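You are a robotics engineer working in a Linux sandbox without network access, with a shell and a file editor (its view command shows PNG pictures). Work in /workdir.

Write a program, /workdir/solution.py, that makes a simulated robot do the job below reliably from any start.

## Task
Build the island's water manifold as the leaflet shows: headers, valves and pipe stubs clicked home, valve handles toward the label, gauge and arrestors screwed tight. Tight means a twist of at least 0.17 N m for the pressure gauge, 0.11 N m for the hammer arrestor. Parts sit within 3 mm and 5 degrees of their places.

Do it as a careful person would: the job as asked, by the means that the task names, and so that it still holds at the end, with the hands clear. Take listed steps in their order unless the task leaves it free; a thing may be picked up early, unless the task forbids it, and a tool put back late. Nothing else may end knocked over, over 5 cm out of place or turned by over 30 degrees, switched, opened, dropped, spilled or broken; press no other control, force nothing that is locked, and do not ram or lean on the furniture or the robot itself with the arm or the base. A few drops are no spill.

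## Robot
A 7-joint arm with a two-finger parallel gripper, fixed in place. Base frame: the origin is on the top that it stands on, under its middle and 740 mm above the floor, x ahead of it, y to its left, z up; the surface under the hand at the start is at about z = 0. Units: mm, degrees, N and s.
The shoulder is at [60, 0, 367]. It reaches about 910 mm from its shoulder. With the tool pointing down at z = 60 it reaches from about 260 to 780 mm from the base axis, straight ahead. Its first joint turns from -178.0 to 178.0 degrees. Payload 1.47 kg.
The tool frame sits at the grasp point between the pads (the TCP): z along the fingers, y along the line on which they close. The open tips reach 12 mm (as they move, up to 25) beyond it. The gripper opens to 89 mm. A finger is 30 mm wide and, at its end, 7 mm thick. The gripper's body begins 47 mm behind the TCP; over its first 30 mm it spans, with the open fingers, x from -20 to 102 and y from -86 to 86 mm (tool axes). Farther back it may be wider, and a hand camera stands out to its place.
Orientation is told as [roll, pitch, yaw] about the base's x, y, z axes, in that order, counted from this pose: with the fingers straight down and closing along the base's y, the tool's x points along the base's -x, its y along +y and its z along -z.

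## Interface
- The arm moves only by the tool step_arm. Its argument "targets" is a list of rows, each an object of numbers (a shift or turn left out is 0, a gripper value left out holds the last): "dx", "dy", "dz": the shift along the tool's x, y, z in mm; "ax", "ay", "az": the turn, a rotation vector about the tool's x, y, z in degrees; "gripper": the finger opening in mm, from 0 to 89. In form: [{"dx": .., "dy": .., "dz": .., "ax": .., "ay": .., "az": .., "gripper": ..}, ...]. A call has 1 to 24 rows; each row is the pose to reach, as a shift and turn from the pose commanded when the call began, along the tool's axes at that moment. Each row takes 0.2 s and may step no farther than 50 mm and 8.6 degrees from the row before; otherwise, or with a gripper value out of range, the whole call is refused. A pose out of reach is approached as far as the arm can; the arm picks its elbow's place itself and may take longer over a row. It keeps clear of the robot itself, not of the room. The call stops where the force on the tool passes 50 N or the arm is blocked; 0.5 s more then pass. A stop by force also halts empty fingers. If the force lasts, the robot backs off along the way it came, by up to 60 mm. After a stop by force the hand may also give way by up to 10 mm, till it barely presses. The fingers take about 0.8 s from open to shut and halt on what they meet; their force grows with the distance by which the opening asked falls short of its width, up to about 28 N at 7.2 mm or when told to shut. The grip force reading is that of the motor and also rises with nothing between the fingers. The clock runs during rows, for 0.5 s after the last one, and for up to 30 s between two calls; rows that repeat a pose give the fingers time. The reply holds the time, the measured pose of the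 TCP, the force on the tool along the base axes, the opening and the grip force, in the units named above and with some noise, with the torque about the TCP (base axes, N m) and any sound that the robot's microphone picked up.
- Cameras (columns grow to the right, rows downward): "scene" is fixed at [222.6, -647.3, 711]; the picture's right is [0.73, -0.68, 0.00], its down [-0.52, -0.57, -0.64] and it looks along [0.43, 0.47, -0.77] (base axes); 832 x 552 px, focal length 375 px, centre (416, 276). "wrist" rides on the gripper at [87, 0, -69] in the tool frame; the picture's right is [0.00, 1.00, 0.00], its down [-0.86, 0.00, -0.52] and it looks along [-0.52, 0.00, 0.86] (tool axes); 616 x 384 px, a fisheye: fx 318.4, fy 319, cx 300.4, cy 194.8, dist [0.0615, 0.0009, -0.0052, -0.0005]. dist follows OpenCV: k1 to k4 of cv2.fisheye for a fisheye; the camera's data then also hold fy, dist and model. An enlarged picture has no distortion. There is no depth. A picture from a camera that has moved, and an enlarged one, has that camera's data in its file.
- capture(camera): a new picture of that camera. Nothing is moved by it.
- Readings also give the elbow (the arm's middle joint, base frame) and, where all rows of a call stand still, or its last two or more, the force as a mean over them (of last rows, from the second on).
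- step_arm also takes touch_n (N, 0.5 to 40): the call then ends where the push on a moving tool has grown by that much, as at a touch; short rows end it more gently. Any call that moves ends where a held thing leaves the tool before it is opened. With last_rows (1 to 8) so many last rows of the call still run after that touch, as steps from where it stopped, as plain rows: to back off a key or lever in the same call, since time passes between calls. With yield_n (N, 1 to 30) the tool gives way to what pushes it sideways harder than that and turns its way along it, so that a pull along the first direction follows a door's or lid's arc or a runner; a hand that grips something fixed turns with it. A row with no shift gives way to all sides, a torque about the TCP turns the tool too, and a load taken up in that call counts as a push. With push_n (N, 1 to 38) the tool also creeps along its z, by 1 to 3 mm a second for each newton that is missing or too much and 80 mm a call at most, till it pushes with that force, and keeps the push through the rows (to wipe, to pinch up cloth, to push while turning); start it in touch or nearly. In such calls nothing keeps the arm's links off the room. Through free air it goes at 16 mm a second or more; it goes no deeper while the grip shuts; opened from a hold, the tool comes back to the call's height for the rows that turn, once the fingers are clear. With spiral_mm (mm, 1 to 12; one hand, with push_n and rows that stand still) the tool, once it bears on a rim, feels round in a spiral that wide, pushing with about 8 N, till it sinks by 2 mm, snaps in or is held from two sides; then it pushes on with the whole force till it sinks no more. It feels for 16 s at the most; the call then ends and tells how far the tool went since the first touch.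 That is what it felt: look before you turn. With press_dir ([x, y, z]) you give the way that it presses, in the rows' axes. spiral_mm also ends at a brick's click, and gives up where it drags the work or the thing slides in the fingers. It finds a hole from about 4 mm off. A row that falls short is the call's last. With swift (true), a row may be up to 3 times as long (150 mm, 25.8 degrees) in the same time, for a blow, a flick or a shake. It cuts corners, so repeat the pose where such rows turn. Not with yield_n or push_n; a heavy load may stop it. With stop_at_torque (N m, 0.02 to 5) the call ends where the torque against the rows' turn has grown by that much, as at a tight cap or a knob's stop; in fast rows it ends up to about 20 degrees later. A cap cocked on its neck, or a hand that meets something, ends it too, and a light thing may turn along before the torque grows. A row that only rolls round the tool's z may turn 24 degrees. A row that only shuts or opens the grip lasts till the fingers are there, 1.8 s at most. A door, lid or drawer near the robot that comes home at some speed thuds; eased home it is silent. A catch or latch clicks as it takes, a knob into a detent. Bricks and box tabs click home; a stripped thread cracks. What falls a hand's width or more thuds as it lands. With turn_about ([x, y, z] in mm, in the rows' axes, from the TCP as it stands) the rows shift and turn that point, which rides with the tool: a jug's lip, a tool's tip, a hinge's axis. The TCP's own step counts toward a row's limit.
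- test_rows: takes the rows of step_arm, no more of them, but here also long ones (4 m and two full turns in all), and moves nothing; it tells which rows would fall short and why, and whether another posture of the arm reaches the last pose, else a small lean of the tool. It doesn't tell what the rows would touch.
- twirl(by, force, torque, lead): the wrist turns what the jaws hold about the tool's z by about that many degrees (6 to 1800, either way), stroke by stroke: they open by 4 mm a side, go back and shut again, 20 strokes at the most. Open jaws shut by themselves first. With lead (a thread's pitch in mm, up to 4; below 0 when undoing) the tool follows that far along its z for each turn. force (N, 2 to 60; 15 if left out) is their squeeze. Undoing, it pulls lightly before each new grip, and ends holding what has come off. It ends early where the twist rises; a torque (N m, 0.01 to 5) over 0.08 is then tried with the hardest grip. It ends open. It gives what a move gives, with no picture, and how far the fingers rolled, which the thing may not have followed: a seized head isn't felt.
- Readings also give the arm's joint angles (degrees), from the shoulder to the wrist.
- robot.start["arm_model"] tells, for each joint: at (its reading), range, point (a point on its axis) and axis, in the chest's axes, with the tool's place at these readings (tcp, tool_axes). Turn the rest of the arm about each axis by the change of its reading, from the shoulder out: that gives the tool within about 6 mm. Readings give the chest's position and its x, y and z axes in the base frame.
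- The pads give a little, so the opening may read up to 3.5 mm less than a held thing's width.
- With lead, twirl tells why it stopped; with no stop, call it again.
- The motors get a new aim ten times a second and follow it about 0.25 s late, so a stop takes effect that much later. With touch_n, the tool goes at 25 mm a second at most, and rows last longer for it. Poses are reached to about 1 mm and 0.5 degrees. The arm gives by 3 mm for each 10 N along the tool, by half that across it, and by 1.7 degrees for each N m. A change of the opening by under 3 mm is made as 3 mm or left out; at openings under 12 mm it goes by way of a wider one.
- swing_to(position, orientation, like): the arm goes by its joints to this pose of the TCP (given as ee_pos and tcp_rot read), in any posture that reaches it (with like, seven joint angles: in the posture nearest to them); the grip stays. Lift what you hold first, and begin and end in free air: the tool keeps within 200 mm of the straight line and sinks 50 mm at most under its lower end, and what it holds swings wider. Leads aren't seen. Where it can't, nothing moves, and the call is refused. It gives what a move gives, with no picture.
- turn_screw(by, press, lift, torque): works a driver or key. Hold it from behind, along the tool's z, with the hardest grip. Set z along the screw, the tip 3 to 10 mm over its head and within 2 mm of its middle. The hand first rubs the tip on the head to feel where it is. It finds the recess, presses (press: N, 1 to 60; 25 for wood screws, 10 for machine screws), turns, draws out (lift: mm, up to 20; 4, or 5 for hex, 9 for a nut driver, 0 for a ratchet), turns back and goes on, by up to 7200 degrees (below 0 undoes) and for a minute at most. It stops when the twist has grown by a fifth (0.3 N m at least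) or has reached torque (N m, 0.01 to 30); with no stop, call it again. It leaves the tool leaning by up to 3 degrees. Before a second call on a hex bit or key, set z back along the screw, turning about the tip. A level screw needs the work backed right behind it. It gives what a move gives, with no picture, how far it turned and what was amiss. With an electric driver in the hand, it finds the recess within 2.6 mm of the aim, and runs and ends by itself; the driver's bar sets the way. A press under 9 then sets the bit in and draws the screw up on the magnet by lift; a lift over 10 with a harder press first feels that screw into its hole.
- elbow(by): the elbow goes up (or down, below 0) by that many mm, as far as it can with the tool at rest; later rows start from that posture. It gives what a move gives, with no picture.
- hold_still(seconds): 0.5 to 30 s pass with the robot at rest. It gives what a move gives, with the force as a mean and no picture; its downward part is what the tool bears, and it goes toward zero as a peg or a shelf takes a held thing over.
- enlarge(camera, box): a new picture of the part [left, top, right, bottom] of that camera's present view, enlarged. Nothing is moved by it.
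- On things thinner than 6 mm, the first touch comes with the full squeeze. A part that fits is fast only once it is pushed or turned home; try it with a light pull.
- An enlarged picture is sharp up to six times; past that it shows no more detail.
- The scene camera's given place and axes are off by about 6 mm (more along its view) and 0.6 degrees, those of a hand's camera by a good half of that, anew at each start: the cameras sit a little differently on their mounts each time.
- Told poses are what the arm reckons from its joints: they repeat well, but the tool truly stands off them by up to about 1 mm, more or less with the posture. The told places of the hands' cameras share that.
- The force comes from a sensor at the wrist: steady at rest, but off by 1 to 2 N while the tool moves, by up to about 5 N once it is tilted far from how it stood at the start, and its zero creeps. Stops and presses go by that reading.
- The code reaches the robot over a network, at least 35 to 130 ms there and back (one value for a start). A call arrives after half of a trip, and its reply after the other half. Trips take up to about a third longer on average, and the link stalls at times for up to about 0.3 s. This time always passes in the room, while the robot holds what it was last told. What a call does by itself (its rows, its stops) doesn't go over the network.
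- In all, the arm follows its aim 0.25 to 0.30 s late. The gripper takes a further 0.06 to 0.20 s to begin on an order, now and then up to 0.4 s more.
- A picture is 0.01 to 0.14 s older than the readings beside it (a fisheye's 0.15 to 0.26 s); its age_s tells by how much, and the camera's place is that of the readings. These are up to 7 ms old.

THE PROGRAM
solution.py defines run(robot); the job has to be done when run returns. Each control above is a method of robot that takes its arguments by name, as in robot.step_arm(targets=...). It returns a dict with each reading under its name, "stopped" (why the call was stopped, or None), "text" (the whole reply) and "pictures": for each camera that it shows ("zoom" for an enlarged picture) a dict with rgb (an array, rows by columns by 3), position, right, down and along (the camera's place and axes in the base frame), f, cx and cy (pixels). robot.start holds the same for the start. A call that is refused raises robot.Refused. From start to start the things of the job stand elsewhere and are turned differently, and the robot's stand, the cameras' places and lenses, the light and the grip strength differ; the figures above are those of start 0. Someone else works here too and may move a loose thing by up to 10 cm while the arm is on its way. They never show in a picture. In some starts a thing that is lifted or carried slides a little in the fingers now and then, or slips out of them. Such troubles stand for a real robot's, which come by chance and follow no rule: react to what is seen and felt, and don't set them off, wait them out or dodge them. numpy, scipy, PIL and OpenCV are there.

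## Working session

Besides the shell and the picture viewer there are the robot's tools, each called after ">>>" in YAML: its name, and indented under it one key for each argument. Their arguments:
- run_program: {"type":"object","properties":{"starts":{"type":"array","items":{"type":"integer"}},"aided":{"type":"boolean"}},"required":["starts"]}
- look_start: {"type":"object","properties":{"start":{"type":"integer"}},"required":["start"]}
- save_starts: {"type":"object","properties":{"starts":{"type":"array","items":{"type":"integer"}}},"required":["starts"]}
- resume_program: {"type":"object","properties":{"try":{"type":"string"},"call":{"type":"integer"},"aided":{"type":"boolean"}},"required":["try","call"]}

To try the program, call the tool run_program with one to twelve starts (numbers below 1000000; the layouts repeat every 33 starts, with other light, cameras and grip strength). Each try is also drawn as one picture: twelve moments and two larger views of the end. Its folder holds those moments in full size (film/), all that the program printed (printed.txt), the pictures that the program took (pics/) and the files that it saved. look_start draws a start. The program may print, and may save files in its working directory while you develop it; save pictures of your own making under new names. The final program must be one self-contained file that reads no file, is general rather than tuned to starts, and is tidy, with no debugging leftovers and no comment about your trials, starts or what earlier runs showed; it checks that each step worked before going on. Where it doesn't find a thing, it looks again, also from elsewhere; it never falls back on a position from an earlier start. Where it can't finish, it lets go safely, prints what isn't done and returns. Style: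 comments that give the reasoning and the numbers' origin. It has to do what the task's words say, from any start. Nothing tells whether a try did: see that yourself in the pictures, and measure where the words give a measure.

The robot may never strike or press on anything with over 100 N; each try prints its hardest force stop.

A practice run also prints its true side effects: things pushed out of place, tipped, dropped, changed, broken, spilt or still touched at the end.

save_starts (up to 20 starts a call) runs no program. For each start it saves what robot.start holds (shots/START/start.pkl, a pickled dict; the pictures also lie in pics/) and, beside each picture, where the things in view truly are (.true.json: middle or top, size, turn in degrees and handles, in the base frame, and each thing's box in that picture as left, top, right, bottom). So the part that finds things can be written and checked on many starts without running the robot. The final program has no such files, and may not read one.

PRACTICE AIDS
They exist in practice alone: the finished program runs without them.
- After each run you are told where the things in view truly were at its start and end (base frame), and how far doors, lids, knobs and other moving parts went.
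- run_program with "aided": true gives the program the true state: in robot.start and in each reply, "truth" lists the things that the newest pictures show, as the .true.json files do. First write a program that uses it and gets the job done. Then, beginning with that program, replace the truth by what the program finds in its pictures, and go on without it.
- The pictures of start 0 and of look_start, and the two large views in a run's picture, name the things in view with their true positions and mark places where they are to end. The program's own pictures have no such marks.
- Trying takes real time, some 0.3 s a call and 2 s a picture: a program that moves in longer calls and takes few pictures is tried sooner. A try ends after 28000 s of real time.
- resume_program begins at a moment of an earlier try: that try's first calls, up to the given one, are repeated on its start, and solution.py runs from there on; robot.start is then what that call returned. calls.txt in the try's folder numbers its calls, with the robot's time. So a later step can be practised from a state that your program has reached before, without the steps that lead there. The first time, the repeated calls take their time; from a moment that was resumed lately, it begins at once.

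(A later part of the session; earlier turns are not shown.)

```bash
cd /workdir && cat src/80_job.py
```

```text
# ---------------------------------------------------------------------------------------------
# The job
# ---------------------------------------------------------------------------------------------

# How far each part goes into its seat, and how much of that way is free of force (measured).
FITS = {"header": (21, 8), "gauge": (8, 8), "arrestor": (8, 8), "valve": (20, 6), "stub": (20, 16)}
# The twist that counts as tight, and the one aimed at: just short of the thread's end (N m).
TWISTS = {"gauge": (0.17, 0.29), "arrestor": (0.11, 0.19)}
THREAD = 4  # a screwed part sinks by this much
# Push fits take up to about 35 N; a part slides in the grip from some 24 N on; the robot stops at 50 N.
GRIP_PUSH, FIRM_PUSH = 24, 41
# A chamfer takes a part in from about 1.4 mm off, so tries at these offsets cover 3.3 mm all round.
PECKS = [np.zeros(3)] + [2.3 * heading(bearing) for bearing in (0, 120, 240, 60, 180, 300)]


class Seat:
    """A place for a part, at an offset in the frame of the thing or the seat that carries it."""

    def __init__(self, kind, base, offset):
        self.kind, self.base, self.offset = kind, base, offset
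        self.part, self.tried, self.done, self.setbacks = None, False, False, 0
        self.trouble = "what it sits on is not in place"

    @property
    def bearer(self):
        return self.base.part if isinstance(self.base, Seat) else self.base

    @property
    def pose(self):
        return self.bearer.pose @ self.offset

    @property
    def goals(self):
        """(cost, pose) pairs. A valve swivels when home, so its handle can be turned afterwards."""
        if self.kind.name == "header":
            return [(0, self.pose)]
        return [((2 + abs(spin) / 120) * (spin != 0 and self.kind.name == "valve"), self.pose @ turn(Z, spin))
                for spin in range(-160, 181, 20)]


def leaflet_steps(board):
    """The leaflet's steps 2 to 5, each as queues of seats; the queues of a step may take turns.

    The gauge comes before the arrestor next to it, which would be in the way of the turning
    fingers, and each row is filled away from its arrestor, so that the hand has the open side.
    The near row's stubs come first: its valves can only be reached across the far row.
    """
    headers = {colour: Seat(HEADERS[colour], board, pose((HEADER_MIDDLE[colour], y, CLIP_FLOOR + TUBE_HEIGHT)))
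               for colour, y in ROW.items()}

    def on(colour, kind, x, height):
        return Seat(kind, headers[colour], pose((x - HEADER_MIDDLE[colour], 0, height)) @ turn(Z, -90))

    def in_port(colour, kind, x):
        return on(colour, kind, x, PORT_TOP - FITS[kind.name][0] - kind.corners[:, 2].min())

    valves = {colour: [on(colour, VALVES[colour], x, SPIGOT_TOP + 10) for x in SPIGOTS[colour]] for colour in ROW}
    return [[[seat] for seat in headers.values()],
            [[in_port("blue", GAUGE, PORTS["blue"][0]), in_port("blue", ARRESTOR, PORTS["blue"][1])],
             [in_port("red", ARRESTOR, PORTS["red"][0])]],
            list(valves.values()),
            [[Seat(STUBS[colour], valve, pose(Z * 50)) for colour in ROW for valve in valves[colour]]]]


class Job(Bench):
    """The building of the manifold."""

    # ----- getting a part to its seat -----

    def loose(self, kind):
        return [thing for thing in self.things if thing.kind is kind and not thing.built]

    def easiest(self, seats):
        """The (seat, part) that can be joined most easily; one that needs a layover if none can at once."""
        pairs = [(seat, thing) for seat in seats for thing in self.loose(seat.kind)]
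        if not pairs:
            raise Setback(f"no {seats[0].kind} can be found")
        best = (np.inf, min(pairs, key=lambda pair: pair[1].mishaps))
        for seat, thing in pairs:
            plan = self.space(thing).transfer(thing, seat.goals)
            cost = plan[0] + 2 * thing.mishaps if plan else np.inf
            best = min(best, (cost, (seat, thing)), key=lambda entry: entry[0])
            if cost < 1.5:
                break
        return best[1]

    def fetch(self, seat, thing):
        """Takes the part, and is True if it can go to its seat. Else it eases the next try."""
        view = self.inspect(thing)
        space = self.space(thing)
        direct = space.transfer(thing, seat.goals)
        note("plan", thing.kind, thing.place, direct and direct[0], "t", _N[0])  #DBG
        if not direct or direct[0] > 5.5:
            plan, places = space.layover(thing, seat.goals) or (None, None)
            note("  layover", plan and (round(plan[0], 1), plan[3][:3, 3]))  #DBG
            if plan and (not direct or plan[0] + 3 < direct[0]):
                thing.mishaps += plan[0] > DEAD_END
                self.pick(thing, plan[1], plan[2], view)
                self.set_down(places)
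                return False
        if direct:
            self.pick(thing, direct[1], direct[2], view)
            return True
        self.make_room(thing)
        return False

    def make_room(self, thing):
        """Moves away a loose part that keeps the hand from this one."""
        fixed = [other for other in self.others(thing) if other.built or other.kind.name not in FITS]
        space, options = Space(fixed), []
        for grasp in grasps(thing):
            stance = space.stance(thing.pose @ grasp.pose, grasp.width)
            if stance and leaves_room(thing, stance):
                hand = carry(stance.tool, np.vstack(hand_points(stance.opening)))
                blockers = [other for other in self.others(thing) if other not in fixed
                            and min(other.gap(hand + stance.way * out).min() for out in (0, 30, 60)) < 6]
                options += [(len(blockers) + (grasp.cost + stance.cost) / 4, blockers)] if blockers else []
        for _, blockers in sorted(options, key=lambda entry: entry[0])[:3]:
            for blocker in blockers:
                self.move_aside(blocker)
                return
        raise Setback(f"the hand can't get at the {thing.kind}")

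    def move_aside(self, thing):
        view = self.inspect(thing)
        plan, places = self.space(thing).layover(thing, []) or (None, None)
        if not plan:
            raise Setback(f"the {thing.kind} is in the way and can't be moved")
        self.pick(thing, plan[1], plan[2], view)
        self.set_down(places)

    def feel_in(self, kind, T, unloaded):
        """Lowers the held part toward the tool pose T; on a rim, tries round about. True once it is in.

        It lifts between tries: dragged over a valve's rim, a stub would turn that valve.
        """
        arm = self.arm
        depth, free = FITS[kind.name]
        for aside in PECKS:
            arm.settle(shifted(T, aside + Z * (depth + 3)))
            arm.move(shifted(T, aside + Z * (depth - free)), 1.2, touch_n=5)
            first = arm.tool  #DBG
            arm.bear_down(unloaded, 13, T[2, 3] + depth - free + 1.5)
            note("  insert", kind, "of", depth, aside[:2], "F", arm.force - unloaded, (first - T)[:3, 3], off(T, arm.tool), "tilt", angle_between(T[:3, 2], -Z))  #DBG
            self.still_held()
            if arm.tool[2, 3] - T[2, 3] < depth - 4.2:
                return True
            arm.ease_off(unloaded)
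            arm.shift(Z * 4, 4)
        return False

    def insert(self, seat):
        """Puts the held part into its seat, pushes it in as far as the grip allows, and lets go."""
        arm, thing = self.arm, self.held
        depth, seat.tried = FITS[thing.kind.name][0], True
        for _ in range(2):
            # From this high, the camera sees the part's end clear of the seat.
            goal, stance, T = self.bring(seat.goals, depth + 35, seat.bearer)
            arm.settle(shifted(T, Z * (depth + 8)))
            arm.rest()
            unloaded, snaps = arm.force, arm.snaps
            if self.feel_in(thing.kind, T, unloaded):
                break
        else:
            raise Setback(f"the {thing.kind} does not find its way in")
        met = arm.bear_down(unloaded, 8 if thing.kind.name in TWISTS else GRIP_PUSH, T[2, 3] - 5)
        note("  pushed", off(T, arm.tool), arm.force - unloaded, arm.snaps - snaps)  #DBG
        if arm.snaps == snaps and arm.force[2] - unloaded[2] < 2.5:
            raise Setback(f"the {thing.kind} has gone past its seat")
        arm.ease_off(unloaded)
        # A valve's gripping end resists for the last 11 to 15 mm; its other end slides on freely.
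        if thing.kind.name == "valve" and arm.snaps == snaps and met < T[2, 3] + 7:
            arm.shift(Z * depth, 3, touch_n=15)
            if not arm.stopped:
                self.hold = self.hold @ END_OVER_END
                raise Setback(f"the {thing.kind} is upside down")
        self.let_go(stance)
        # It is in its seat, at whatever turn about its axis it was brought.
        thing.pose, thing.built, thing.clicked = goal, True, arm.snaps > snaps
        seat.part = thing

    # ----- making it fast -----

    def press(self, thing):
        """Presses a part home with the fingertips, which can't slip as a grip does. True at a click."""
        arm, kind = self.arm, thing.kind
        # A header is pressed on the spigot that stands between its two clips. A valve snaps only
        # when it stands straight, so the fingers are spread to bear on its rim on all sides.
        along = SPIGOTS[kind.colour][0] - HEADER_MIDDLE[kind.colour] if kind.name == "header" else 0
        opening, slope = (13, 2) if kind.name == "valve" else (0, 6)
        stance = self.space(thing).pressing(carry(thing.pose, (along, 0, kind.corners[:, 2].max())), opening,
                                            [(tilt, tilt / slope) for tilt in (0, 8, 16, 24)], thing.mishaps)
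        if not stance:
            raise Setback(f"no room to press the {kind} home")
        self.travel(stance.joints)
        arm.grip(opening)
        arm.settle(shifted(stance.tool, Z * (FITS[kind.name][0] + 6)))
        arm.rest()
        unloaded, snaps, lowest = arm.force, arm.snaps, stance.tool[2, 3] - 3
        arm.move(shifted(stance.tool, -Z * 4), 1.5, touch_n=4)
        proud = arm.tool[2, 3] - stance.tool[2, 3]
        note("  touch", off(stance.tool, arm.tool), arm.force - unloaded, "tilt", angle_between(stance.tool[:3, 2], -Z), "w", arm.width)  #DBG
        if arm.snaps == snaps:
            arm.bear_down(unloaded, FIRM_PUSH, lowest)
        for radius in (1.5, 3):
            if arm.snaps == snaps and proud > 2 and arm.tool[2, 3] > lowest and not arm.stopped:
                arm.rock(radius)
                note("  rocked", radius, off(stance.tool, arm.tool), arm.force - unloaded)  #DBG
        note("  pressed", off(stance.tool, arm.tool), arm.force - unloaded, arm.snaps - snaps)  #DBG
        arm.ease_off(unloaded)
        arm.move(stance.above, 10)
        return arm.snaps > snaps

    def tighten(self, thing):
        """Screws a part in by strokes till the wrist feels the twist that is aimed at."""
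        arm = self.arm
        needed, aim = TWISTS[thing.kind.name]
        width, holds = HOLDS[thing.kind.name]
        plan = self.space(thing).stroke(frame(thing.place, Z, X) @ slanted(0, holds[0][1], 0, width, 1), width)
        if not plan:
            raise Setback(f"no room to turn the {thing.kind}")
        T, joints, span = plan
        self.travel(joints)
        arm.grip(width + 10)
        arm.settle(shifted(T, Z * 24))
        arm.settle(T)
        note("  turning", thing.kind, span, arm.joints.round())  #DBG
        total, held_back, careful = 0, 0, 0
        # The thread takes three turns; twice that many mean that it has not caught.
        while total < 2200:
            arm.rest()
            unloaded, zero = arm.force, arm.torque[2]
            arm.grip(0)
            if abs(arm.width - width) > 4:
                arm.grip(width + 10)
                raise Setback(f"the {thing.kind} is not between the fingers")
            start, turned, twist = arm.tool, 0, 0
            while turned < span - 4 and twist < aim:
                before = turned
                if careful:
                    arm.roll(3, 3.1)
                else:
                    arm.roll(span - turned, 12, 1.2 * (turned == 0), stop_at_torque=0.9 * needed + 0.02)
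                turned = (rotation_vector(inverse(start) @ arm.tool)[2] + 30) % 360 - 30
                twist = arm.torque[2] - zero
                # A stop by torque comes late and backs off, so the end is felt for in small steps.
                careful = 8 if arm.stopped or twist > 0.6 * needed else max(0, careful - 1)
                held_back += twist > 1.3 * needed
                note("  stroke", round(total + turned), twist, "F", arm.force - unloaded, "z", arm.tool[2, 3] - T[2, 3])  #DBG
                if "blocked" in str(arm.stopped) or held_back > 12 or turned < before - 30:
                    break
            total += max(turned, 20)
            if twist >= aim or held_back > 12:
                arm.roll(-1.7 * twist, 3)  # the arm is wound up by 1.7 degrees per N m
                arm.grip(width + 10)
                arm.shift(Z * 45, 8, touch_n=12)
                thing.pose = shifted(thing.pose, -Z * THREAD)
                return
            # A tool that turns off the part's axis is pushed aside, by 6.7 N for each mm.
            swing = (turn(-Z, turned) - np.eye(4))[:2, :2]
            if turned > 50:
                offset = np.linalg.solve(swing, (arm.force - unloaded)[:2] / 6.7)
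                T = shifted(T, np.r_[np.clip(-0.6 * offset, -1, 1), 0])
            arm.grip(width + 10)
            arm.roll(-turned, 23)
            arm.move(T)
        arm.shift(Z * 45, 8, touch_n=12)
        raise Setback(f"the {thing.kind} turns without getting tight")

    def measure(self, thing):
        """Looks at a built-in part from close by. Returns its pose as seen, or None if it isn't there."""
        kind, T = thing.kind, thing.pose
        others = neighbours(self.others(thing), kind, T)
        views = []
        for look in range(3):
            # Each look is from elsewhere, and after a mishap all of them are.
            bearing = azimuth(T[:3, 0]) + (90 if kind.name == "header" else 20) + 120 * look + 50 * thing.mishaps
            distance = 150 + kind.radius / 2 + 35 * ((look + thing.mishaps) % 3)
            views.append(self.go_and_look(thing.place, distance, kind.radius + 15, bearing=bearing))
            fitted, met = refit_built(views, kind, T, others)
            note("  measure", kind, len(views), met, off(T, fitted))  #DBG
            record("measure", self.arm, views, kind, T, others, fitted, met)  #DBG
            # One view leaves the depth open; it will do where it shows all as expected.
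            expected = np.linalg.norm((fitted - T)[:3, 3]) < 3.5 and kind.name != "header"
            if met > CONFIRMED and (expected or len(views) > 1):
                return fitted
        return None

    def swivel(self, thing, wanted):
        """Turns a valve on its spigot by this angle, or by as much of it as the hand has room for."""
        arm, space, width = self.arm, self.space(thing), HOLDS["valve"][0]
        for angle in np.clip(wanted, [-100, -50, -20], [100, 50, 20]):
            stance = space.swivel(thing, angle)
            if stance:
                break
        else:
            raise Setback(f"no room to turn a {thing.kind}")
        self.travel(stance.joints)
        arm.grip(stance.opening)
        arm.settle(shifted(stance.tool, stance.way * 30))
        arm.settle(stance.tool)
        arm.grip(0)
        note("  swivel", angle, "tilt", angle_between(stance.tool[:3, 2], -Z), "w", arm.width, arm.force)  #DBG
        start = arm.tool
        if abs(arm.width - width) < 4:
            spins = np.linspace(0, angle, int(abs(angle) / 6) + 2)[1:]
            arm.step([inverse(arm.aim) @ turn(Z, spin, thing.place) @ arm.aim for spin in spins])
        thing.pose = thing.pose @ turn(Z, rotation_vector(arm.tool @ inverse(start))[2])
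        arm.grip(stance.opening)
        arm.shift(stance.way * LIFT, 8, touch_n=12)

    def aim_handle(self, seat, seen):
        """Turns a valve, which has just been seen, till its handle points to the label."""
        thing = seat.part
        for _ in range(7):
            if seen is None:
                thing.mishaps += 1
                raise Setback(f"the handle of a {thing.kind} can't be made out")
            spin = (azimuth(seen[:3, 0]) - azimuth(seat.pose[:3, 0]) + 180) % 360 - 180
            thing.pose = seat.pose @ turn(Z, spin)
            note("  spin", spin)  #DBG
            # Half of the 5 degrees that are allowed is left for the error of the pictures.
            if abs(spin) < 2.5:
                return
            self.swivel(thing, -spin)
            seen = self.measure(thing)
        raise Setback(f"the handle of a {thing.kind} does not come round to the label")

    def make_fast(self, seat):
        """Checks that the part is in its seat, and clicks it home or screws it tight."""
        thing, name = seat.part, seat.kind.name
        if name not in TWISTS and not thing.clicked:
            thing.clicked, thing.presses = self.press(thing), thing.presses + 1
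        seen = self.measure(thing)
        shift = None if seen is None else (seen - thing.pose)[:3, 3]
        if seen is None or np.linalg.norm(shift[:2]) > 4.5 or (abs(shift[2]) > 6 and name in TWISTS):
            if thing.clicked:
                raise Setback(f"the {thing.kind} has clicked, but does not show in its seat")
            seat.part, thing.built = None, False
            if seen is None:
                self.forget(thing)
            else:
                thing.pose = seen
            raise Setback(f"the {thing.kind} has not stayed in its seat")
        if name in TWISTS:
            self.tighten(thing)
        elif not thing.clicked:
            if thing.presses % 2 == 0:
                # It has to come out again; a valve or a stub to be tried with its other end.
                seat.part, thing.built = None, False
                thing.pose = seen @ END_OVER_END if thing.kind.two_ended else seen
            raise Setback(f"the {thing.kind} does not click home")
        elif name == "header":
            # The clips fix all but its place along them.
            thing.pose = seat.pose @ pose(X * carry(inverse(seat.pose), seen[:3, 3])[0])
        elif name == "valve":
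            self.aim_handle(seat, seen)
        else:
            self.aim_handle(seat.base, self.measure(seat.bearer))  # the stub may have turned its valve
        seat.done = True

    # ----- the whole -----

    def reclaim(self, seat):
        """Looks whether a part that has got lost is in its seat after all, or lies on it."""
        thing = Thing(seat.kind, shifted(seat.pose, Z * 6 * (seat.setbacks // 2 % 3)))
        thing.mishaps = int(seat.setbacks)
        self.things.append(thing)  # the hand keeps clear of it meanwhile
        try:
            seen = self.measure(thing)
        finally:
            self.things.remove(thing)
        if seen is not None:
            self.things.append(thing)
            thing.pose, thing.built = seen, np.linalg.norm((seen - seat.pose)[:2, 3]) < 3
            if thing.built:
                seat.part, thing.pose = thing, pose(seat.pose[:3, 3], seen[:3, :3] if thing.kind.two_ended else seat.pose[:3, :3])

    def advance(self, seats):
        """Does the next thing toward filling one of these seats."""
        seat, thing = seats[0], None
        try:
            for seat in seats:
                if seat.tried and not seat.part and self.missing(seat.kind):
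                    self.reclaim(seat)
            seat = next((seat for seat in seats if seat.part), seats[0])
            if not seat.part:
                self.restock(KINDS if self.traces else [seat.kind for seat in seats if not self.loose(seat.kind)])
                seat, thing = self.easiest(seats)
                # A part that lies loose in or across the seat has to go first.
                room = Thing(seat.kind, seat.pose)
                thing = next((other for other in self.things if not other.built and other.kind.name in FITS
                              and room.gap(other.points).min() < 10), thing)
                if not (self.fetch(seat, thing) if thing.kind is seat.kind else self.move_aside(thing)):
                    seat.setbacks += 0.5
                    return
                self.insert(seat)
            self.make_fast(seat)
            note("DONE", seat.kind, "t", _N[0], "cpu", time.process_time())  #DBG
        except (Setback, self.arm.robot.Refused) as setback:
            note("SETBACK", seat.kind, setback, "t", _N[0])  #DBG
            seat.setbacks += 1
            seat.trouble = setback
            if thing or seat.part:
                (thing or seat.part).mishaps += 1
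            self.recover()

    def build(self, steps):
        for queues in steps:
            while True:
                waiting = [[seat for seat in queue if not seat.done and seat.setbacks < 8
                            and (not isinstance(seat.base, Seat) or seat.base.done)] for queue in queues]
                seats = [queue[0] for queue in waiting if queue]
                if not seats:
                    break
                pickle.dump(self.snapshot(steps), open(f"state_{_N[0]:.1f}.pkl", "wb"))  #DBG
                self.advance(seats)

    def stand_back(self):
        """Takes the open hand well away from the work."""
        self.recover()
        with contextlib.suppress(Setback, self.arm.robot.Refused):  # it is clear of everything already
            self.go_and_look(self.board[:3, 3], 450)

    def snapshot(self, steps):  #DBG
        seats = [s for qs in steps for q in qs for s in q]  #DBG
        return dict(cams={c.name: (c.mount, c.grey) for c in (self.arm.wrist, self.arm.scene)}, traces=self.traces, things=[(KINDS.index(t.kind), t.pose, t.built, t.clicked) for t in self.things],  #DBG
                    seats=[(s.part and self.things.index(s.part), s.done) for s in seats])  #DBG


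@guarded  #DBG
def run(robot):
    job = Job(robot)
    for _ in range(3):
        try:
            job.survey()
            break
        except (Setback, robot.Refused) as setback:
            note("SETBACK survey", setback)  #DBG
            trouble = setback
    else:
        print(f"Nothing is done: {trouble}.")
        return
    steps = leaflet_steps(job.things[0])
    seats = [seat for queues in steps for queue in queues for seat in queue]
    job.build(steps)
    # The hand has worked close by the handles, so each one is looked at once more.
    for seat in seats:
        seat.done &= seat.kind.name != "valve"
    job.build(steps)
    job.stand_back()
    for seat in seats:
        if not seat.done:
            print(f"Not done: a {seat.kind}; {seat.trouble}.")
    if all(seat.done for seat in seats):
        print("The manifold is built.")
```

```bash
cd /workdir && cat src/60_arm.py src/40_kinematics.py
```

```text
# ---------------------------------------------------------------------------------------------
# Driving the arm
# ---------------------------------------------------------------------------------------------

class Setback(Exception):
    """A step has not worked; the hand is to get clear, and the step is to be tried afresh."""


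class Camera:
    """A camera, with what has been learnt of its true seat on its carrier and of its colour cast."""

    def __init__(self, robot, name, carrier):
        self.robot, self.name = robot, name
        self.mount, self.grey = np.eye(4), np.ones(3)
        self.lens = self.view(robot.start["pictures"][name], carrier, [])

    def view(self, picture, carrier, hiders):
        return View(picture, carrier, self.mount, self.grey, hiders)

    def look(self, carrier, hiders, point=None, radius=None):
        """The whole picture, or an enlarged one of what lies within the radius of a point."""
        if point is None:
            return self.view(self.robot.capture(camera=self.name)["pictures"][self.name], carrier, hiders)
        # The camera rides on its carrier, so the first picture's lens serves for any pose.
        lens, point = self.lens, carry(self.lens.carrier @ inverse(self.mount) @ inverse(carrier), point)
        half = np.clip(lens.focal[0] * np.arctan(radius / np.linalg.norm(point - lens.eye)), 40, lens.size[1] / 2)
        middle = np.clip(lens.pixels(point), half, lens.size - half)
        reply = self.robot.enlarge(camera=self.name, box=np.r_[middle - half, middle + half].astype(int).tolist())
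        _N[2] = reply.get("truth")  #DBG
        return self.view(reply["pictures"]["zoom"], carrier, hiders)


class Arm:
    """The robot's controls in terms of poses, with the latest readings."""

    def __init__(self, robot):
        self.robot, self.snaps = robot, 0
        self.read(robot.start)
        self.aim = self.tool  # the pose last commanded, from which rows count
        self.wrist = Camera(robot, "wrist", self.tool)
        self.scene = Camera(robot, "scene", pose(robot.start["pictures"]["scene"]["position"]))

    def read(self, reply):
        turned = Rotation.from_euler("xyz", reply["tcp_rot"], degrees=True).as_matrix()
        self.tool = pose(reply["ee_pos"], turned) @ FINGERS_DOWN
        self.joints = np.array(reply["joint angles"], float)
        self.force = np.array(reply.get("mean force") or reply["force"], float)
        self.torque, self.width = np.array(reply["torque"], float), reply["width"]
        self.stopped = reply.get("stopped")
        self.snaps += "snap" in str(reply.get("heard"))

    def call(self, control, aim, **arguments):
        reply = getattr(self.robot, control)(**arguments)
        self.read(reply)
        trace(self, control, arguments, reply, aim)  #DBG
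        # Each landing is off by some 0.4 mm of its own. Farther off, the reading is the better guide.
        self.aim = aim if self.miss(aim) < 1.3 and not self.stopped else self.tool

    def miss(self, T):
        """How far the tool is from T, in mm; a degree counts as 2 mm."""
        way = inverse(self.tool) @ T
        return max(np.linalg.norm(way[:3, 3]), 2 * np.linalg.norm(rotation_vector(way)))

    def rest(self):
        self.call("hold_still", self.aim, seconds=0.5)

    def grip(self, width):
        self.call("step_arm", self.aim, targets=[{"gripper": float(np.clip(width, 0, 89))}])

    def step(self, ways, **options):
        """Runs rows, each given as a pose in the frame of the commanded one."""
        rows = [dict(zip(("dx", "dy", "dz", "ax", "ay", "az"), np.r_[way[:3, 3], rotation_vector(way)].tolist()))
                for way in ways]
        self.call("step_arm", self.aim @ ways[-1], targets=rows, **options)

    def move(self, T, step=30, **options):
        """Goes straight to T in rows of this length; ends early where the robot stops the call."""
        while True:
            way, before = inverse(self.aim) @ T, self.tool
            count = int(max(np.linalg.norm(way[:3, 3]) / step, np.linalg.norm(rotation_vector(way)) / 6)) + 1
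            self.step([blend(np.eye(4), way, (i + 1) / count) for i in range(min(count, 24))], **options)
            if count <= 24 or self.stopped or self.miss(before) < 2:
                return

    def shift(self, by, step=30, **options):
        self.move(shifted(self.aim, by), step, **options)

    def settle(self, T):
        """Goes to a pose in free air near things, feeling its way."""
        for _ in range(3):
            self.move(T, 5, touch_n=6)
            if self.miss(T) < 1.3:
                return
        if self.miss(T) > 3:
            raise Setback("the hand was held up on its way")

    def roll(self, angle, step, sink=0.0, **options):
        """Turns the tool about its own axis, in rows of this many degrees."""
        count = int(abs(angle) / step) + 1
        self.step([pose(Z * sink * (i + 1) / count) @ turn(Z, angle * (i + 1) / count) for i in range(count)], **options)

    @property
    def down(self):
        return (self.aim[:3, :3].T @ -Z).tolist()

    def load(self, change, bend):
        """Changes the force on a tool that is in touch, and offsets the bending by this much push.

        The arm gives by 0.3 mm/N along the tool and half that across it. A push down also bends
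        it away from the shoulder, by a measured 0.12 mm/N.
        """
        axes, outward = self.tool[:3, :3], unit((self.tool[:3, 3] - SHOULDER) * (1, 1, 0))
        self.shift(-axes @ ((0.15, 0.15, 0.3) * (axes.T @ change)) - 0.12 * bend * outward, 1.5)

    def bear_down(self, unloaded, limit, lowest):
        """Pushes straight down ever harder, till a snap, this force or this height of the tool.

        The tool gives way to what pushes it aside, so it follows a chamfer into its hole. Returns
        the height at which it first met resistance.
        """
        snaps, held, bent, met = self.snaps, 0, 0, lowest
        for _ in range(18):
            push = self.force - unloaded
            note("  push", push, "over lowest", self.tool[2, 3] - lowest, self.tool[:2, 3], to="fits.txt")  #DBG
            held += push[2] > limit - 4
            met = max(met, self.tool[2, 3]) if push[2] > 4 else met
            if self.snaps > snaps or held > 2 or self.tool[2, 3] < lowest:
                break
            more = min(8, limit - push[2])
            expected = push[2] + more * (push[2] > 2)
            self.load(np.r_[-0.8 * push[:2], more], expected - bent)
            bent = expected
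            if self.stopped:
                break
        return met

    def rock(self, radius):
        """Takes a tool that bears down once round a small circle, as one wiggles a tight fitting."""
        circle = [radius * min(1, k / 2, (22 - k) / 2) * heading(20 * k) for k in range(1, 23)]
        self.step([pose(self.aim[:3, :3].T @ shift) for shift in circle])

    def ease_off(self, unloaded):
        for _ in range(2):
            if np.linalg.norm(self.force - unloaded) > 5:
                self.load(unloaded - self.force, unloaded[2] - self.force[2])

    def raise_elbow(self):
        """Rows let the elbow drift aside; with it up, the arm is in the postures that are planned with."""
        if abs(self.joints[2]) > 60:
            self.call("elbow", self.aim, by=300)

    def hop(self, joints, halvings=3):
        """With a load, swing_to refuses a path that tilts the tool much; half of it tilts less."""
        T = forward(joints)[0, 0]
        angles = Rotation.from_matrix((T @ FINGERS_DOWN)[:3, :3]).as_euler("xyz", degrees=True)
        try:
            self.call("swing_to", T, position=T[:3, 3].tolist(), orientation=angles.tolist(), like=joints.tolist())
        except self.robot.Refused as refusal:
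            note("   refused", self.joints, joints, str(refusal)[:20])  #DBG
            if halvings and np.abs(joints - self.joints).max() > 8 and allowed((self.joints + joints)[None] / 2)[0]:
                self.hop((self.joints + joints) / 2, halvings - 1)
                self.hop(joints, halvings - 1)
            else:
                self.move(T)
        if self.miss(T) > 25:
            raise Setback("the arm did not get where it was sent")

    def follow(self, route, holding):
        """Goes through these postures in hops that are short enough to keep to the planned path."""
        width = self.width
        for end in route:
            start = self.joints
            count = int(np.abs(end - start).max() / (35 if holding else 50)) + 1
            for joints in np.linspace(start, end, count + 1)[1:]:
                if np.abs(joints - self.joints).max() > 1.5 and joints[1] > -34:
                    self.hop(joints)
                if holding and self.width < width - 6:
                    raise Setback("the part slipped out of the fingers")

    def look(self, point=None, radius=None):
        """A view from the wrist."""
        self.rest()  # the fisheye's picture is up to 0.26 s old
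        hiders = [(finger_shapes(round(self.width)) + HAND_BODY[:1], self.tool), (STAND, np.eye(4))]
        view = self.wrist.look(self.tool, hiders, point, radius); view.state = ("wrist", self.tool, round(self.width), self.joints); return view  #DBG
        return self.wrist.look(self.tool, hiders, point, radius)

    def look_from_afar(self, point, radius):
        """A view from the fixed camera, in which the arm may be in the way."""
        _, forearm, wrist = forward(self.joints)[:, 0]
        hiders = [(finger_shapes(round(self.width)) + HAND_BODY, self.tool), (FOREARM_SHAPE, forearm),
                  (WRIST_SHAPE, wrist), (STAND, np.eye(4))]
        view = self.scene.look(self.scene.lens.carrier, hiders, point, radius); view.state = ("scene", self.tool, round(self.width), self.joints); return view  #DBG
        return self.scene.look(self.scene.lens.carrier, hiders, point, radius)

# ---------------------------------------------------------------------------------------------
# The arm's kinematics (link vectors and ranges as robot.start["arm_model"] gives them)
# ---------------------------------------------------------------------------------------------

SHOULDER = np.array([60.0, 0, 367])
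UPPER_ARM = np.array([52.5, 0, 293])
FOREARM = np.array([-77.5, 0, 342.5])
WRIST_TO_TOOL = np.array([-76, 0, 246.8])
RANGES = np.array([[-175, 175], [-116, 118], [-175, 175], [-3, 181], [-175, 175], [-95, 178],
                   [-175, 175]])
FINGERS_DOWN = pose(rotation=np.diag([-1.0, 1, -1]))  # where roll, pitch and yaw count from


def about(axis, radians):
    """Rotation matrices about the y (1) or z (2) axis, for an array of angles."""
    a, b = (axis + 1) % 3, (axis + 2) % 3
    R = np.zeros(np.shape(radians) + (3, 3))
    R[..., axis, axis] = 1
    R[..., a, a] = R[..., b, b] = np.cos(radians)
    R[..., b, a] = np.sin(radians)
    R[..., a, b] = -R[..., b, a]
    return R


def forward(joints):
    """For rows of joint angles: the tool's poses, and the frames of the forearm and the wrist."""
    a = np.radians(np.atleast_2d(joints)).T
    upper = about(2, a[0]) @ about(1, a[1]) @ about(2, a[2])
    fore = upper @ about(1, a[3])
    wrist = fore @ about(2, a[4]) @ about(1, a[5])
    frames = np.tile(np.eye(4), (3, a.shape[1], 1, 1))
    frames[:, :, :3, :3] = wrist @ about(2, a[6] + np.pi), fore, wrist
    frames[1, :, :3, 3] = SHOULDER + upper @ UPPER_ARM
    frames[2, :, :3, 3] = frames[1, :, :3, 3] + fore @ FOREARM
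    frames[0, :, :3, 3] = frames[2, :, :3, 3] + wrist @ WRIST_TO_TOOL
    return frames


def postures(T, rolls=np.arange(-168.0, 169, 2)):
    """Joint angles that give this tool pose: for each angle of the last joint, in closed form.

    The last joint fixes the wrist's centre, its distance from the shoulder fixes the elbow's
    angle, and the arm then swivels till the forearm stands square to the sixth joint's axis.
    """
    wrist = T[:3, :3] @ about(2, -np.radians(rolls) - np.pi)
    span = T[:3, 3] - wrist @ WRIST_TO_TOOL - SHOULDER
    upper, fore = np.linalg.norm(UPPER_ARM), np.linalg.norm(FOREARM)
    cosine = ((span ** 2).sum(1) - upper ** 2 - fore ** 2) / (2 * upper * fore)
    bend = (np.arccos(np.clip(cosine, -1, 1)) + np.arctan2(UPPER_ARM[0], UPPER_ARM[2])
            - np.arctan2(FOREARM[0], FOREARM[2]))
    elbow = about(1, bend)
    own_span = unit(UPPER_ARM + elbow @ FOREARM)
    own_side = np.cross(Y, own_span)
    own = np.stack([own_span, own_side, np.cross(own_span, own_side)], 1)
    span, hinge = unit(span), wrist[:, :, 1]
    lean = (hinge * span).sum(1)
    across = unit(hinge - lean[:, None] * span)
    swivel = -(elbow[:, :, 2] * own_span).sum(1) * lean / (
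        (elbow[:, :, 2] * own_side).sum(1) * (hinge * across).sum(1) + 1e-9)
    real = (np.abs(cosine) < 1) & (np.abs(swivel) < 1)
    rest = np.sqrt(np.clip(1 - swivel ** 2, 0, 1))[:, None] * np.cross(span, across)
    found = []
    for side in (swivel[:, None] * across + rest, swivel[:, None] * across - rest):
        A = np.stack([span, side, np.cross(span, side)], 2) @ own
        B = (A @ elbow).transpose(0, 2, 1) @ wrist
        for s in (1, -1):
            found.append(np.column_stack([
                np.arctan2(s * A[:, 1, 2], s * A[:, 0, 2]), s * np.arccos(np.clip(A[:, 2, 2], -1, 1)),
                np.arctan2(s * A[:, 2, 1], -s * A[:, 2, 0]), bend, np.arctan2(-B[:, 0, 1], B[:, 1, 1]),
                np.arctan2(-B[:, 2, 0], B[:, 2, 2]), np.radians(rolls)])[real])
    joints = np.degrees(np.vstack(found))
    return joints[allowed(joints)]


def nearest_posture(T, joints, tolerance=0.3):
    """The posture that the arm comes to when it moves from these joint angles to T, or None."""
    joints = np.array(joints, float)
    for _ in range(20):
        tools = forward(joints + np.vstack([np.zeros(7), 0.01 * np.eye(7)]))[0]
        turns = Rotation.from_matrix(T[:3, :3] @ tools[:, :3, :3].transpose(0, 2, 1)).as_rotvec()
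        misses = np.hstack([T[:3, 3] - tools[:, :3, 3], 300 * turns])
        if np.linalg.norm(misses[0]) < tolerance:
            return joints if room(joints).min() > 2 else None
        free = ramp(room(joints), 3, 12)  # a joint near its end takes no part
        slopes = (misses[0] - misses[1:]) / 0.01 * free[:, None]
        step = free * (slopes @ np.linalg.solve(slopes.T @ slopes + 0.1 * tolerance * np.eye(6), misses[0]))
        joints += step / max(1, np.abs(step).max() / 4)
    return None


def allowed(joints):
    """Within range, with the elbow up and the hand not folded in against the forearm.

    swing_to refuses a posture in which the upper arm leans back by more than some 35 degrees.
    """
    return ((room(joints).min(1) > 2) & (joints[:, 1] > -33) & (joints[:, 1] < 85)
            & (np.abs(joints[:, 2]) < 100) & (joints[:, 5] < 120))


def room(joints):
    """Degrees left to the nearer end of each joint's range."""
    return np.minimum(joints - RANGES[:, 0], RANGES[:, 1] - joints)


def strain(joints):
    """Low for an easy posture: elbow up, wrist not flipped, no joint near its end, not stretched."""
    return ((joints[:, 2] / 50) ** 2 + (joints[:, 4] / 110) ** 2 + ramp(joints[:, 3], 50, 25) * 4
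            + (ramp(room(joints), 22, 0) ** 2).sum(1) * 3 + ramp(joints[:, 1], -25, -33))


# The forearm and the wrist in the frames of forward(), as they hide things from the fixed camera.
FOREARM_SHAPE = [lathe("plain", [(-65, 65), (65, 65)], axis=Y, sides=10),
                 lathe("plain", [(20, 55), (390, 58)], (-77, 0, 0), sides=10)]
WRIST_SHAPE = [lathe("plain", [(-50, 54), (90, 46)], (-76, 0, 0), sides=10)]
```

```bash
cd /workdir && cat src/30_vision.py src/05_debug.py
```

```text
# ---------------------------------------------------------------------------------------------
# Seeing
# ---------------------------------------------------------------------------------------------

MATERIALS = ["blue", "red", "copper", "brass", "wood", "white", "black"]


def colour_share(colour, rgb):
    """How much (0 to 1) white-balanced pixels look like this material.

    Measured hues: red -5 to 8, copper 12 to 26, brass 33 to 46, blue near 215. Wood shares the
    hue of brass, but its saturation stays under 0.5; the bench's stays under 0.2.
    """
    hsv = cv2.cvtColor(np.float32(rgb).reshape(1, -1, 3), cv2.COLOR_RGB2HSV).reshape(rgb.shape)
    hue, saturation, value = (hsv[..., 0] + 60) % 360 - 60, hsv[..., 1], hsv[..., 2]
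    hues, saturations = {
        "blue": ((185, 200, 235, 250), (0.17, 0.35, 1.1, 1.2)),
        "red": ((-30, -15, 7, 12), (0.22, 0.42, 1.1, 1.2)),
        "copper": ((7, 12, 26, 31), (0.30, 0.50, 1.1, 1.2)),
        "brass": ((25, 31, 52, 62), (0.46, 0.58, 1.1, 1.2)),
        "wood": ((22, 28, 42, 52), (0.17, 0.27, 0.52, 0.62)),
        "grey": ((-99, -98, 398, 399), (-1, -0.9, 0.17, 0.28)),
    }[colour]
    return (ramp(hue, *hues[:2]) * ramp(hue, hues[3], hues[2])
            * ramp(saturation, *saturations[:2]) * ramp(saturation, saturations[3], saturations[2])
            * ramp(value, 12, 30))


def edge_share(colour, inside, outside):
    """How much (0 to 1) a pair of colours looks like the rim of a piece of this material."""
    light_in, light_out = inside.mean(-1) + 4, outside.mean(-1) + 4
    if colour == "black":
        return ramp(light_in / light_out, 0.96, 0.76) * ramp(np.ptp(inside, axis=-1), 40, 22)
    if colour == "white":
        paler = ramp(inside.min(-1) / (outside.min(-1) + 4), 1.05, 1.3)
        return paler * colour_share("grey", inside)
    own, other = colour_share(colour, inside), colour_share(colour, outside)
    if colour in ("copper", "brass"):
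        # Glare on metal is no rim, but metal in glare against a darker ground is one.
        other = np.maximum(other, ramp(light_out / light_in, 1.15, 1.5) * ramp(light_out, 170, 215))
        own = np.maximum(own, 0.5 * ramp(light_in, 205, 235))
    return np.clip(own - other, 0, 1)


class View:
    """A picture, with its camera's place corrected by the calibration."""

    def __init__(self, picture, carrier, mount, grey, hiders):
        axes = np.column_stack([picture["right"], picture["down"], picture["along"]])
        self.told = pose(picture["position"], Rotation.from_matrix(axes).as_matrix())
        self.picture, self.carrier = picture, carrier
        self.correct(mount)
        self.focal = np.array([picture["f"], picture.get("fy", picture["f"])])
        self.centre = np.array([picture["cx"], picture["cy"]]) - 0.5  # pixels count from a corner
        self.bend = picture.get("dist")
        self.rgb = np.float32(picture["rgb"] / grey)
        self.smooth = cv2.GaussianBlur(self.rgb, (0, 0), 0.8)
        self.size = np.array(self.rgb.shape[1::-1])
        self.hiders = list(hiders)  # (solids, pose) of the fingers and what else is in the way

    def correct(self, mount):
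        """mount takes the camera from its told place to its true one, in its carrier's frame."""
        self.pose = self.carrier @ mount @ inverse(self.carrier) @ self.told

    @property
    def eye(self):
        return self.pose[:3, 3]

    def bent(self, angle):
        """OpenCV's fisheye model: the factor by which it stretches an angle off the axis."""
        return np.polyval(np.r_[self.bend[::-1], 1], angle * angle)

    def pixels(self, points):
        own = (np.asarray(points, float) - self.eye) @ self.pose[:3, :3]
        if self.bend is None:
            return own[..., :2] / np.maximum(own[..., 2:], 1) * self.focal + self.centre
        off = np.hypot(own[..., 0], own[..., 1]) + 1e-9
        angle = np.minimum(np.arctan2(off, own[..., 2]), 1.5)
        return own[..., :2] * (angle * self.bent(angle) / off)[..., None] * self.focal + self.centre

    def rays(self, pixels):
        flat = (np.asarray(pixels, float) - self.centre) / self.focal
        if self.bend is not None:
            off = np.linalg.norm(flat, axis=-1) + 1e-9
            angle = off
            for _ in range(6):
                angle = off / self.bent(angle)
            flat = flat * (np.tan(angle) / off)[..., None]
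        return unit(np.concatenate([flat, np.ones_like(flat[..., :1])], -1)) @ self.pose[:3, :3].T

    def on_level(self, pixels, height):
        rays = self.rays(pixels)
        return self.eye + rays * ((height - self.eye[2]) / np.minimum(rays[..., 2:], -0.01))

    def shows(self, pixels, margin=3):
        return ((pixels >= margin) & (pixels < self.size - 1 - margin)).all(-1)

    def covered(self, bodies):
        """The pixels that these (solids, pose) pairs take up, found on a coarser grid."""
        columns, rows = (np.arange(1, size, 3) for size in self.size)
        rays = self.rays(np.stack(np.meshgrid(columns, rows), -1).reshape(-1, 2))
        hit = first_hit(bodies, self.eye, rays)[1].reshape(len(rows), -1) >= 0
        return cv2.resize(np.uint8(hit), tuple(self.size), interpolation=cv2.INTER_NEAREST) > 0

    def maps(self):
        """For each material, how much each pixel shows it; NaN where the view is blocked.

        White and black count against their surroundings: by a factor of 1.35 and 1.6 in full.
        """
        maps = np.array([colour_share(material, self.smooth) for material in MATERIALS[:-2]]
                        + [np.log(self.smooth.min(-1) + 4) / np.log(1.35),
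                           -np.log(self.smooth.max(-1) + 4) / np.log(1.6)], np.float32)
        maps[-2] = cv2.morphologyEx(maps[-2], cv2.MORPH_CLOSE, np.ones((5, 5)))  # bridges print
        maps[:, self.covered(self.hiders)] = maps[:, [0, -1]] = maps[:, :, [0, -1]] = np.nan
        return maps

    def unexplained(self):
        """The pixels in which a thing may yet be found: within reach, not seen at too flat a slant."""
        ground = self.on_level(np.moveaxis(np.indices(self.size[::-1])[::-1], 0, -1), 0)
        return (np.isfinite(self.maps[0]) & (np.linalg.norm(ground - self.eye, axis=-1) < 1.7 * self.eye[2])
                & (np.linalg.norm(ground[..., :2], axis=-1) < 1100) & (ground[..., 0] > -150))

    def strike_out(self, things):
        """Takes the colours of these things out of the search. Things may lie on wood, though."""
        wood = [([solid for solid in thing.kind.solids if solid.colour == "wood"], thing.pose) for thing in things]
        rest = [([solid for solid in thing.kind.solids if solid.colour != "wood"], thing.pose) for thing in things]
        taken = self.covered(rest)
        self.maps[:-2, taken] *= 0
        self.maps[MATERIALS.index("wood"), self.covered(wood)] *= 0
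        self.unexplained[taken] = False

    def colours(self, pixels):
        at = [pixels[..., 1], pixels[..., 0]]
        return np.stack([map_coordinates(self.smooth[..., c], at, order=1, mode="nearest")
                         for c in range(3)], -1)


class Outline:
    """The points of a thing's outline that a view should show, and where it does show them.

    A lenient one also counts rims that show only as a change of shade: in glare, in deep shadow,
    or in front of something of the same colour.
    """

    def __init__(self, view, solids, T, others=(), lenient=False):
        self.view, self.lenient = view, lenient
        bodies = [(solids, T)] + list(others) + view.hiders
        palette = np.array([solid.colour for group, _ in bodies for solid in group] + [""])
        to_camera = inverse(view.pose) @ T
        spacing = max(1.5, np.sqrt(sum(solid.radius for solid in solids)) / 7)
        points, tangents, owners = [np.zeros((0, 3))], [np.zeros((0, 3))], [np.zeros(0, int)]
        for number, solid in enumerate(solids):
            own = carry(to_camera, solid.corners)
            if solid.colour == "plain" or own[:, 2].min() < 25:  # the picture cuts off what is nearer
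                continue
            rim = solid.corners[cv2.convexHull(np.float32(own[:, :2] / own[:, 2:]),
                                               returnPoints=False)[:, 0]]
            sides = np.roll(rim, -1, 0) - rim
            ends = np.cumsum(np.linalg.norm(sides, axis=1))
            at = np.arange(spacing / 2, ends[-1], spacing)
            side = np.searchsorted(ends, at)
            points.append(rim[side] + sides[side] - unit(sides[side]) * (ends[side] - at)[:, None])
            tangents.append(unit(sides[side]))
            owners.append(np.full(len(at), number))
        points, tangents, owners = map(np.concatenate, (points, tangents, owners))
        world = carry(T, points)
        pixels = view.pixels(world)
        along = view.pixels(world + 0.2 * tangents @ T[:3, :3].T) - pixels
        normals = unit(along[:, ::-1] * [1, -1])
        depth = np.linalg.norm(world - view.eye, axis=1)
        scale = view.focal[0] / depth  # pixels per mm
        nudge = normals * np.maximum(0.7 * scale, 1.0)[:, None]
        _, inner = first_hit(bodies, view.eye, view.rays(pixels - nudge))
        beyond, outer = first_hit(bodies, view.eye, view.rays(pixels + nudge))
        # An edge that runs along the line of sight is short in the picture, and counts less.
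        weights = np.linalg.norm(along, axis=1) / (0.2 * scale)
        distinct = (palette[outer] != palette[owners]) | (lenient & (beyond > depth + 12))
        keep = (inner == owners) & (beyond > depth - 1.5) & distinct & view.shows(pixels) & (weights > 0.2)
        self.points, self.normals, self.scale = points[keep], normals[keep], scale[keep]
        self.weights, self.palette, self.expected = weights[keep], palette[owners[keep]], pixels[keep]
        self.found, self.strength = self.expected, np.zeros(keep.sum())

    def search(self, reach):
        """Looks across the outline, this many mm each way, for the rim of each piece."""
        if not len(self.points):
            return self
        half = max(3.0, reach * np.median(self.scale))
        step = max(0.5, half / 24)
        offsets = np.arange(-np.ceil(half / step), np.ceil(half / step) + 1) * step
        gap = int(np.ceil(max(1.5, 0.35 * np.median(self.scale)) / step))
        wide = np.arange(-len(offsets) // 2 + 1 - gap, len(offsets) // 2 + 1 + gap) * step
        line = self.view.colours(self.expected[:, None] + wide[:, None] * self.normals[:, None])
        inside, outside = line[:, :-2 * gap], line[:, 2 * gap:]
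        share = np.zeros(inside.shape[:2])
        for colour in set(self.palette):
            rows = self.palette == colour
            share[rows] = edge_share(colour, inside[rows], outside[rows])
        if self.lenient:
            change = np.linalg.norm(inside - outside, axis=2) / (inside + outside + 20).mean(2)
            share = np.maximum(share, 0.3 * ramp(change, 0.08, 0.25))
        slope = np.linalg.norm(np.gradient(line, axis=1), axis=2)[:, gap:-gap]
        merit = share * np.sqrt(slope) * np.exp(-0.5 * (offsets / half) ** 2)
        rows, best = np.arange(len(line)), merit.argmax(1)
        # The materials tell which rim it is; the steepest change of colour tells just where.
        window = np.clip(best[:, None] + np.arange(-gap, gap + 1), 0, len(offsets) - 1)
        steep = slope[rows[:, None], window]
        steep = np.maximum(steep - 0.6 * steep.max(1, keepdims=True), 1e-9)
        offset = (offsets[window] * steep).sum(1) / steep.sum(1)
        self.found = self.expected + offset[:, None] * self.normals
        self.strength = ramp(share[rows, best], 0.1, 0.5) * self.view.shows(self.found)
        return self

    def misfit(self, T):
        """How far (mm) each point of the outline lies from the rim that was found."""
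        off = self.view.pixels(carry(T, self.points)) - self.found
        return (off * self.normals).sum(1) / self.scale

    def matched(self, T):
        """How many of the outline's points have a rim at their place."""
        return (self.weights * self.strength * (np.abs(self.misfit(T)) < np.maximum(0.8, 1.3 / self.scale))).sum()

    def trust(self, T, tolerance):
        tolerance = np.maximum(tolerance, 0.5 / self.scale)
        return self.weights * self.strength / (1 + (self.misfit(T) / tolerance) ** 2)


def refine(outlines, place, doubts, tolerance, start):
    """Gauss-Newton on the numbers that place(numbers) turns into a pose; doubts are their priors."""
    def misfits(numbers):
        T = place(numbers)
        return np.concatenate([outline.misfit(T) for outline in outlines])

    numbers = start.copy()
    for _ in range(3):
        slopes = np.column_stack([misfits(numbers + 0.01 * e) for e in np.eye(len(numbers))])
        now, T = misfits(numbers), place(numbers)
        slopes = (slopes - now[:, None]) / 0.01
        # Neighbouring points err together, so each is worth only a part of a measurement.
        trust = 0.5 * np.concatenate([outline.trust(T, tolerance) for outline in outlines])
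        prior = 1 / np.asarray(doubts, float) ** 2
        numbers -= np.linalg.solve(slopes.T @ (slopes * trust[:, None]) + np.diag(prior),
                                   slopes.T @ (now * trust) + prior * numbers)
    return numbers


def support(outlines, T, least=16):
    """The share of the outline along which the pictures show a rim. Under so many points prove little."""
    return sum(outline.matched(T) for outline in outlines) / max(least, sum(outline.weights.sum() for outline in outlines))


def converge(views, solids, place, doubts, reach, others, lenient=False):
    """Seeks the rims in ever narrower bands and refines. Returns the numbers and their support."""
    numbers = np.zeros(len(doubts))
    for band in [reach] + [r for r in reach * 0.6 ** np.arange(8) if r > 1.5] + [1.5]:
        T = place(numbers)
        outlines = [Outline(view, solids, T, others, lenient).search(band) for view in views]
        numbers = refine(outlines, place, doubts, band / 4, numbers)
    return numbers, support(outlines, place(numbers))


def fit(views, solids, T, freedoms, reach, others=(), lenient=False):
    """Moves a model till its outline lies on the pictures' rims. Returns its pose and support.

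    A freedom is (axis, point, doubt): a shift along the axis if point is None, else a turn.
    """
    def place(numbers):
        moved = T
        for (axis, point, _), number in zip(freedoms, numbers):
            moved = (pose(axis * number) if point is None else turn(axis, number, point)) @ moved
        return moved

    numbers, met = converge(views, solids, place, [doubt for _, _, doubt in freedoms], reach, others, lenient)
    return place(numbers), met


def calibrate(views, T, others, seat_doubts, board_doubts):
    """Fits a camera's true seat and the board together. Returns both, and their support.

    The doubts are those of the seat's place and turn, and of the board's place and turn.
    """
    def mount(numbers):
        return pose(numbers[:3], Rotation.from_rotvec(numbers[3:6], degrees=True).as_matrix())

    def place(numbers):
        for view in views:
            view.correct(mount(numbers))
        return pose(numbers[6:9]) @ turn(Z, numbers[9], T[:3, 3]) @ T

    doubts = np.r_[np.repeat(seat_doubts, 3), board_doubts]
    numbers, met = converge(views, BOARD.solids, place, doubts, 2.5 * seat_doubts[0], others)
    return place(numbers), mount(numbers), met
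import numpy as np, pickle, time, traceback, os, resource  #DBG
_LOG = {}  #DBG
np.set_printoptions(precision=1, suppress=True, linewidth=200)  #DBG
def note(*a, to="log.txt"):  #DBG
    if to not in _LOG: _LOG[to] = open(to, "w")  #DBG
    print(*[f"{x:.2f}" if isinstance(x, float) else str(x) for x in a], file=_LOG[to], flush=True)  #DBG
_N = [0, None, None, None]  #DBG
def trace(arm, control, k, r, aim):  #DBG
    o = {a: b for a, b in k.items() if a not in ("targets", "position", "orientation", "like", "seconds", "press_dir")}  #DBG
    x = {a: str(b)[:90] for a, b in r.items() if b and (a in ("stopped", "heard") or a.startswith("out of"))}  #DBG
    note(r["t"], control, len(k.get("targets", "")) or "", o or "", arm.tool[:3, 3], "e", (arm.tool - aim)[:3, 3], "F", arm.force, "M", (arm.torque * 100).round(), "w", arm.width, "q", arm.joints.round().astype(int), x or "", to="trace.txt")  #DBG
    if x: note("   !", r["t"], control, o or "", x)  #DBG
    _N[0] = r["t"]  #DBG
def off(A, B):  #DBG
    return f"d={B[:3, 3] - A[:3, 3]} r={rotation_vector(B @ inverse(A))}"  #DBG
def record(tag, arm, views, kind, T, others, fitted, met):  #DBG
    number = lambda solids: next(i for i, k in enumerate(KINDS) if k.solids is solids)  #DBG
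    pickle.dump(dict(tag=tag, t=_N[0], cams={c.name: (c.mount, c.grey) for c in (arm.wrist, arm.scene)}, kind=KINDS.index(kind), T=T, fitted=fitted, met=met, others=[(number(s), P) for s, P in others], width=arm.width, truth=_N[2], drift=_N[3], tool=arm.tool,  #DBG
                     views=[(np.array(v.picture["position"]), np.array(v.picture["along"]), v.picture["f"], int(v.picture["rgb"][::16, ::16].sum()), v.carrier, v.state) for v in views]), open("fits.pkl", "ab"))  #DBG
def guarded(f):  #DBG
    def g(robot):  #DBG
        try: (resumed if os.path.exists("/workdir/RESUME") else f)(robot)  #DBG
        except Exception: note(traceback.format_exc()); print("CRASH", traceback.format_exc()[-300:])  #DBG
        note("END t", _N[0], "cpu", time.process_time(), "MB", resource.getrusage(0).ru_maxrss // 1024)  #DBG
    return g  #DBG
def resumed(robot):  #DBG
    path, script = open("/workdir/RESUME").read().split("\n", 1)  #DBG
    class Again:  #DBG
        start = dict(robot.hold_still(seconds=0.5), pictures={c: robot.capture(camera=c)["pictures"][c] for c in ("wrist", "scene")})  #DBG
        def __getattr__(self, name): return getattr(robot, name)  #DBG
    d, job = pickle.load(open(path, "rb")), Job(Again())  #DBG
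    for c in (job.arm.wrist, job.arm.scene): c.mount, c.grey = d["cams"][c.name]  #DBG
    for i, T, built, clicked in d["things"]: job.things.append(Thing(KINDS[i], T, built)); job.things[-1].clicked = clicked  #DBG
    job.traces, steps = d["traces"], leaflet_steps(job.things[0])  #DBG
    seats = [s for qs in steps for q in qs for s in q]  #DBG
    for s, (part, done) in zip(seats, d["seats"]): s.part, s.done = part and job.things[part], done  #DBG
    exec(script, dict(globals(), job=job, steps=steps, seats=seats, arm=job.arm))  #DBG
```

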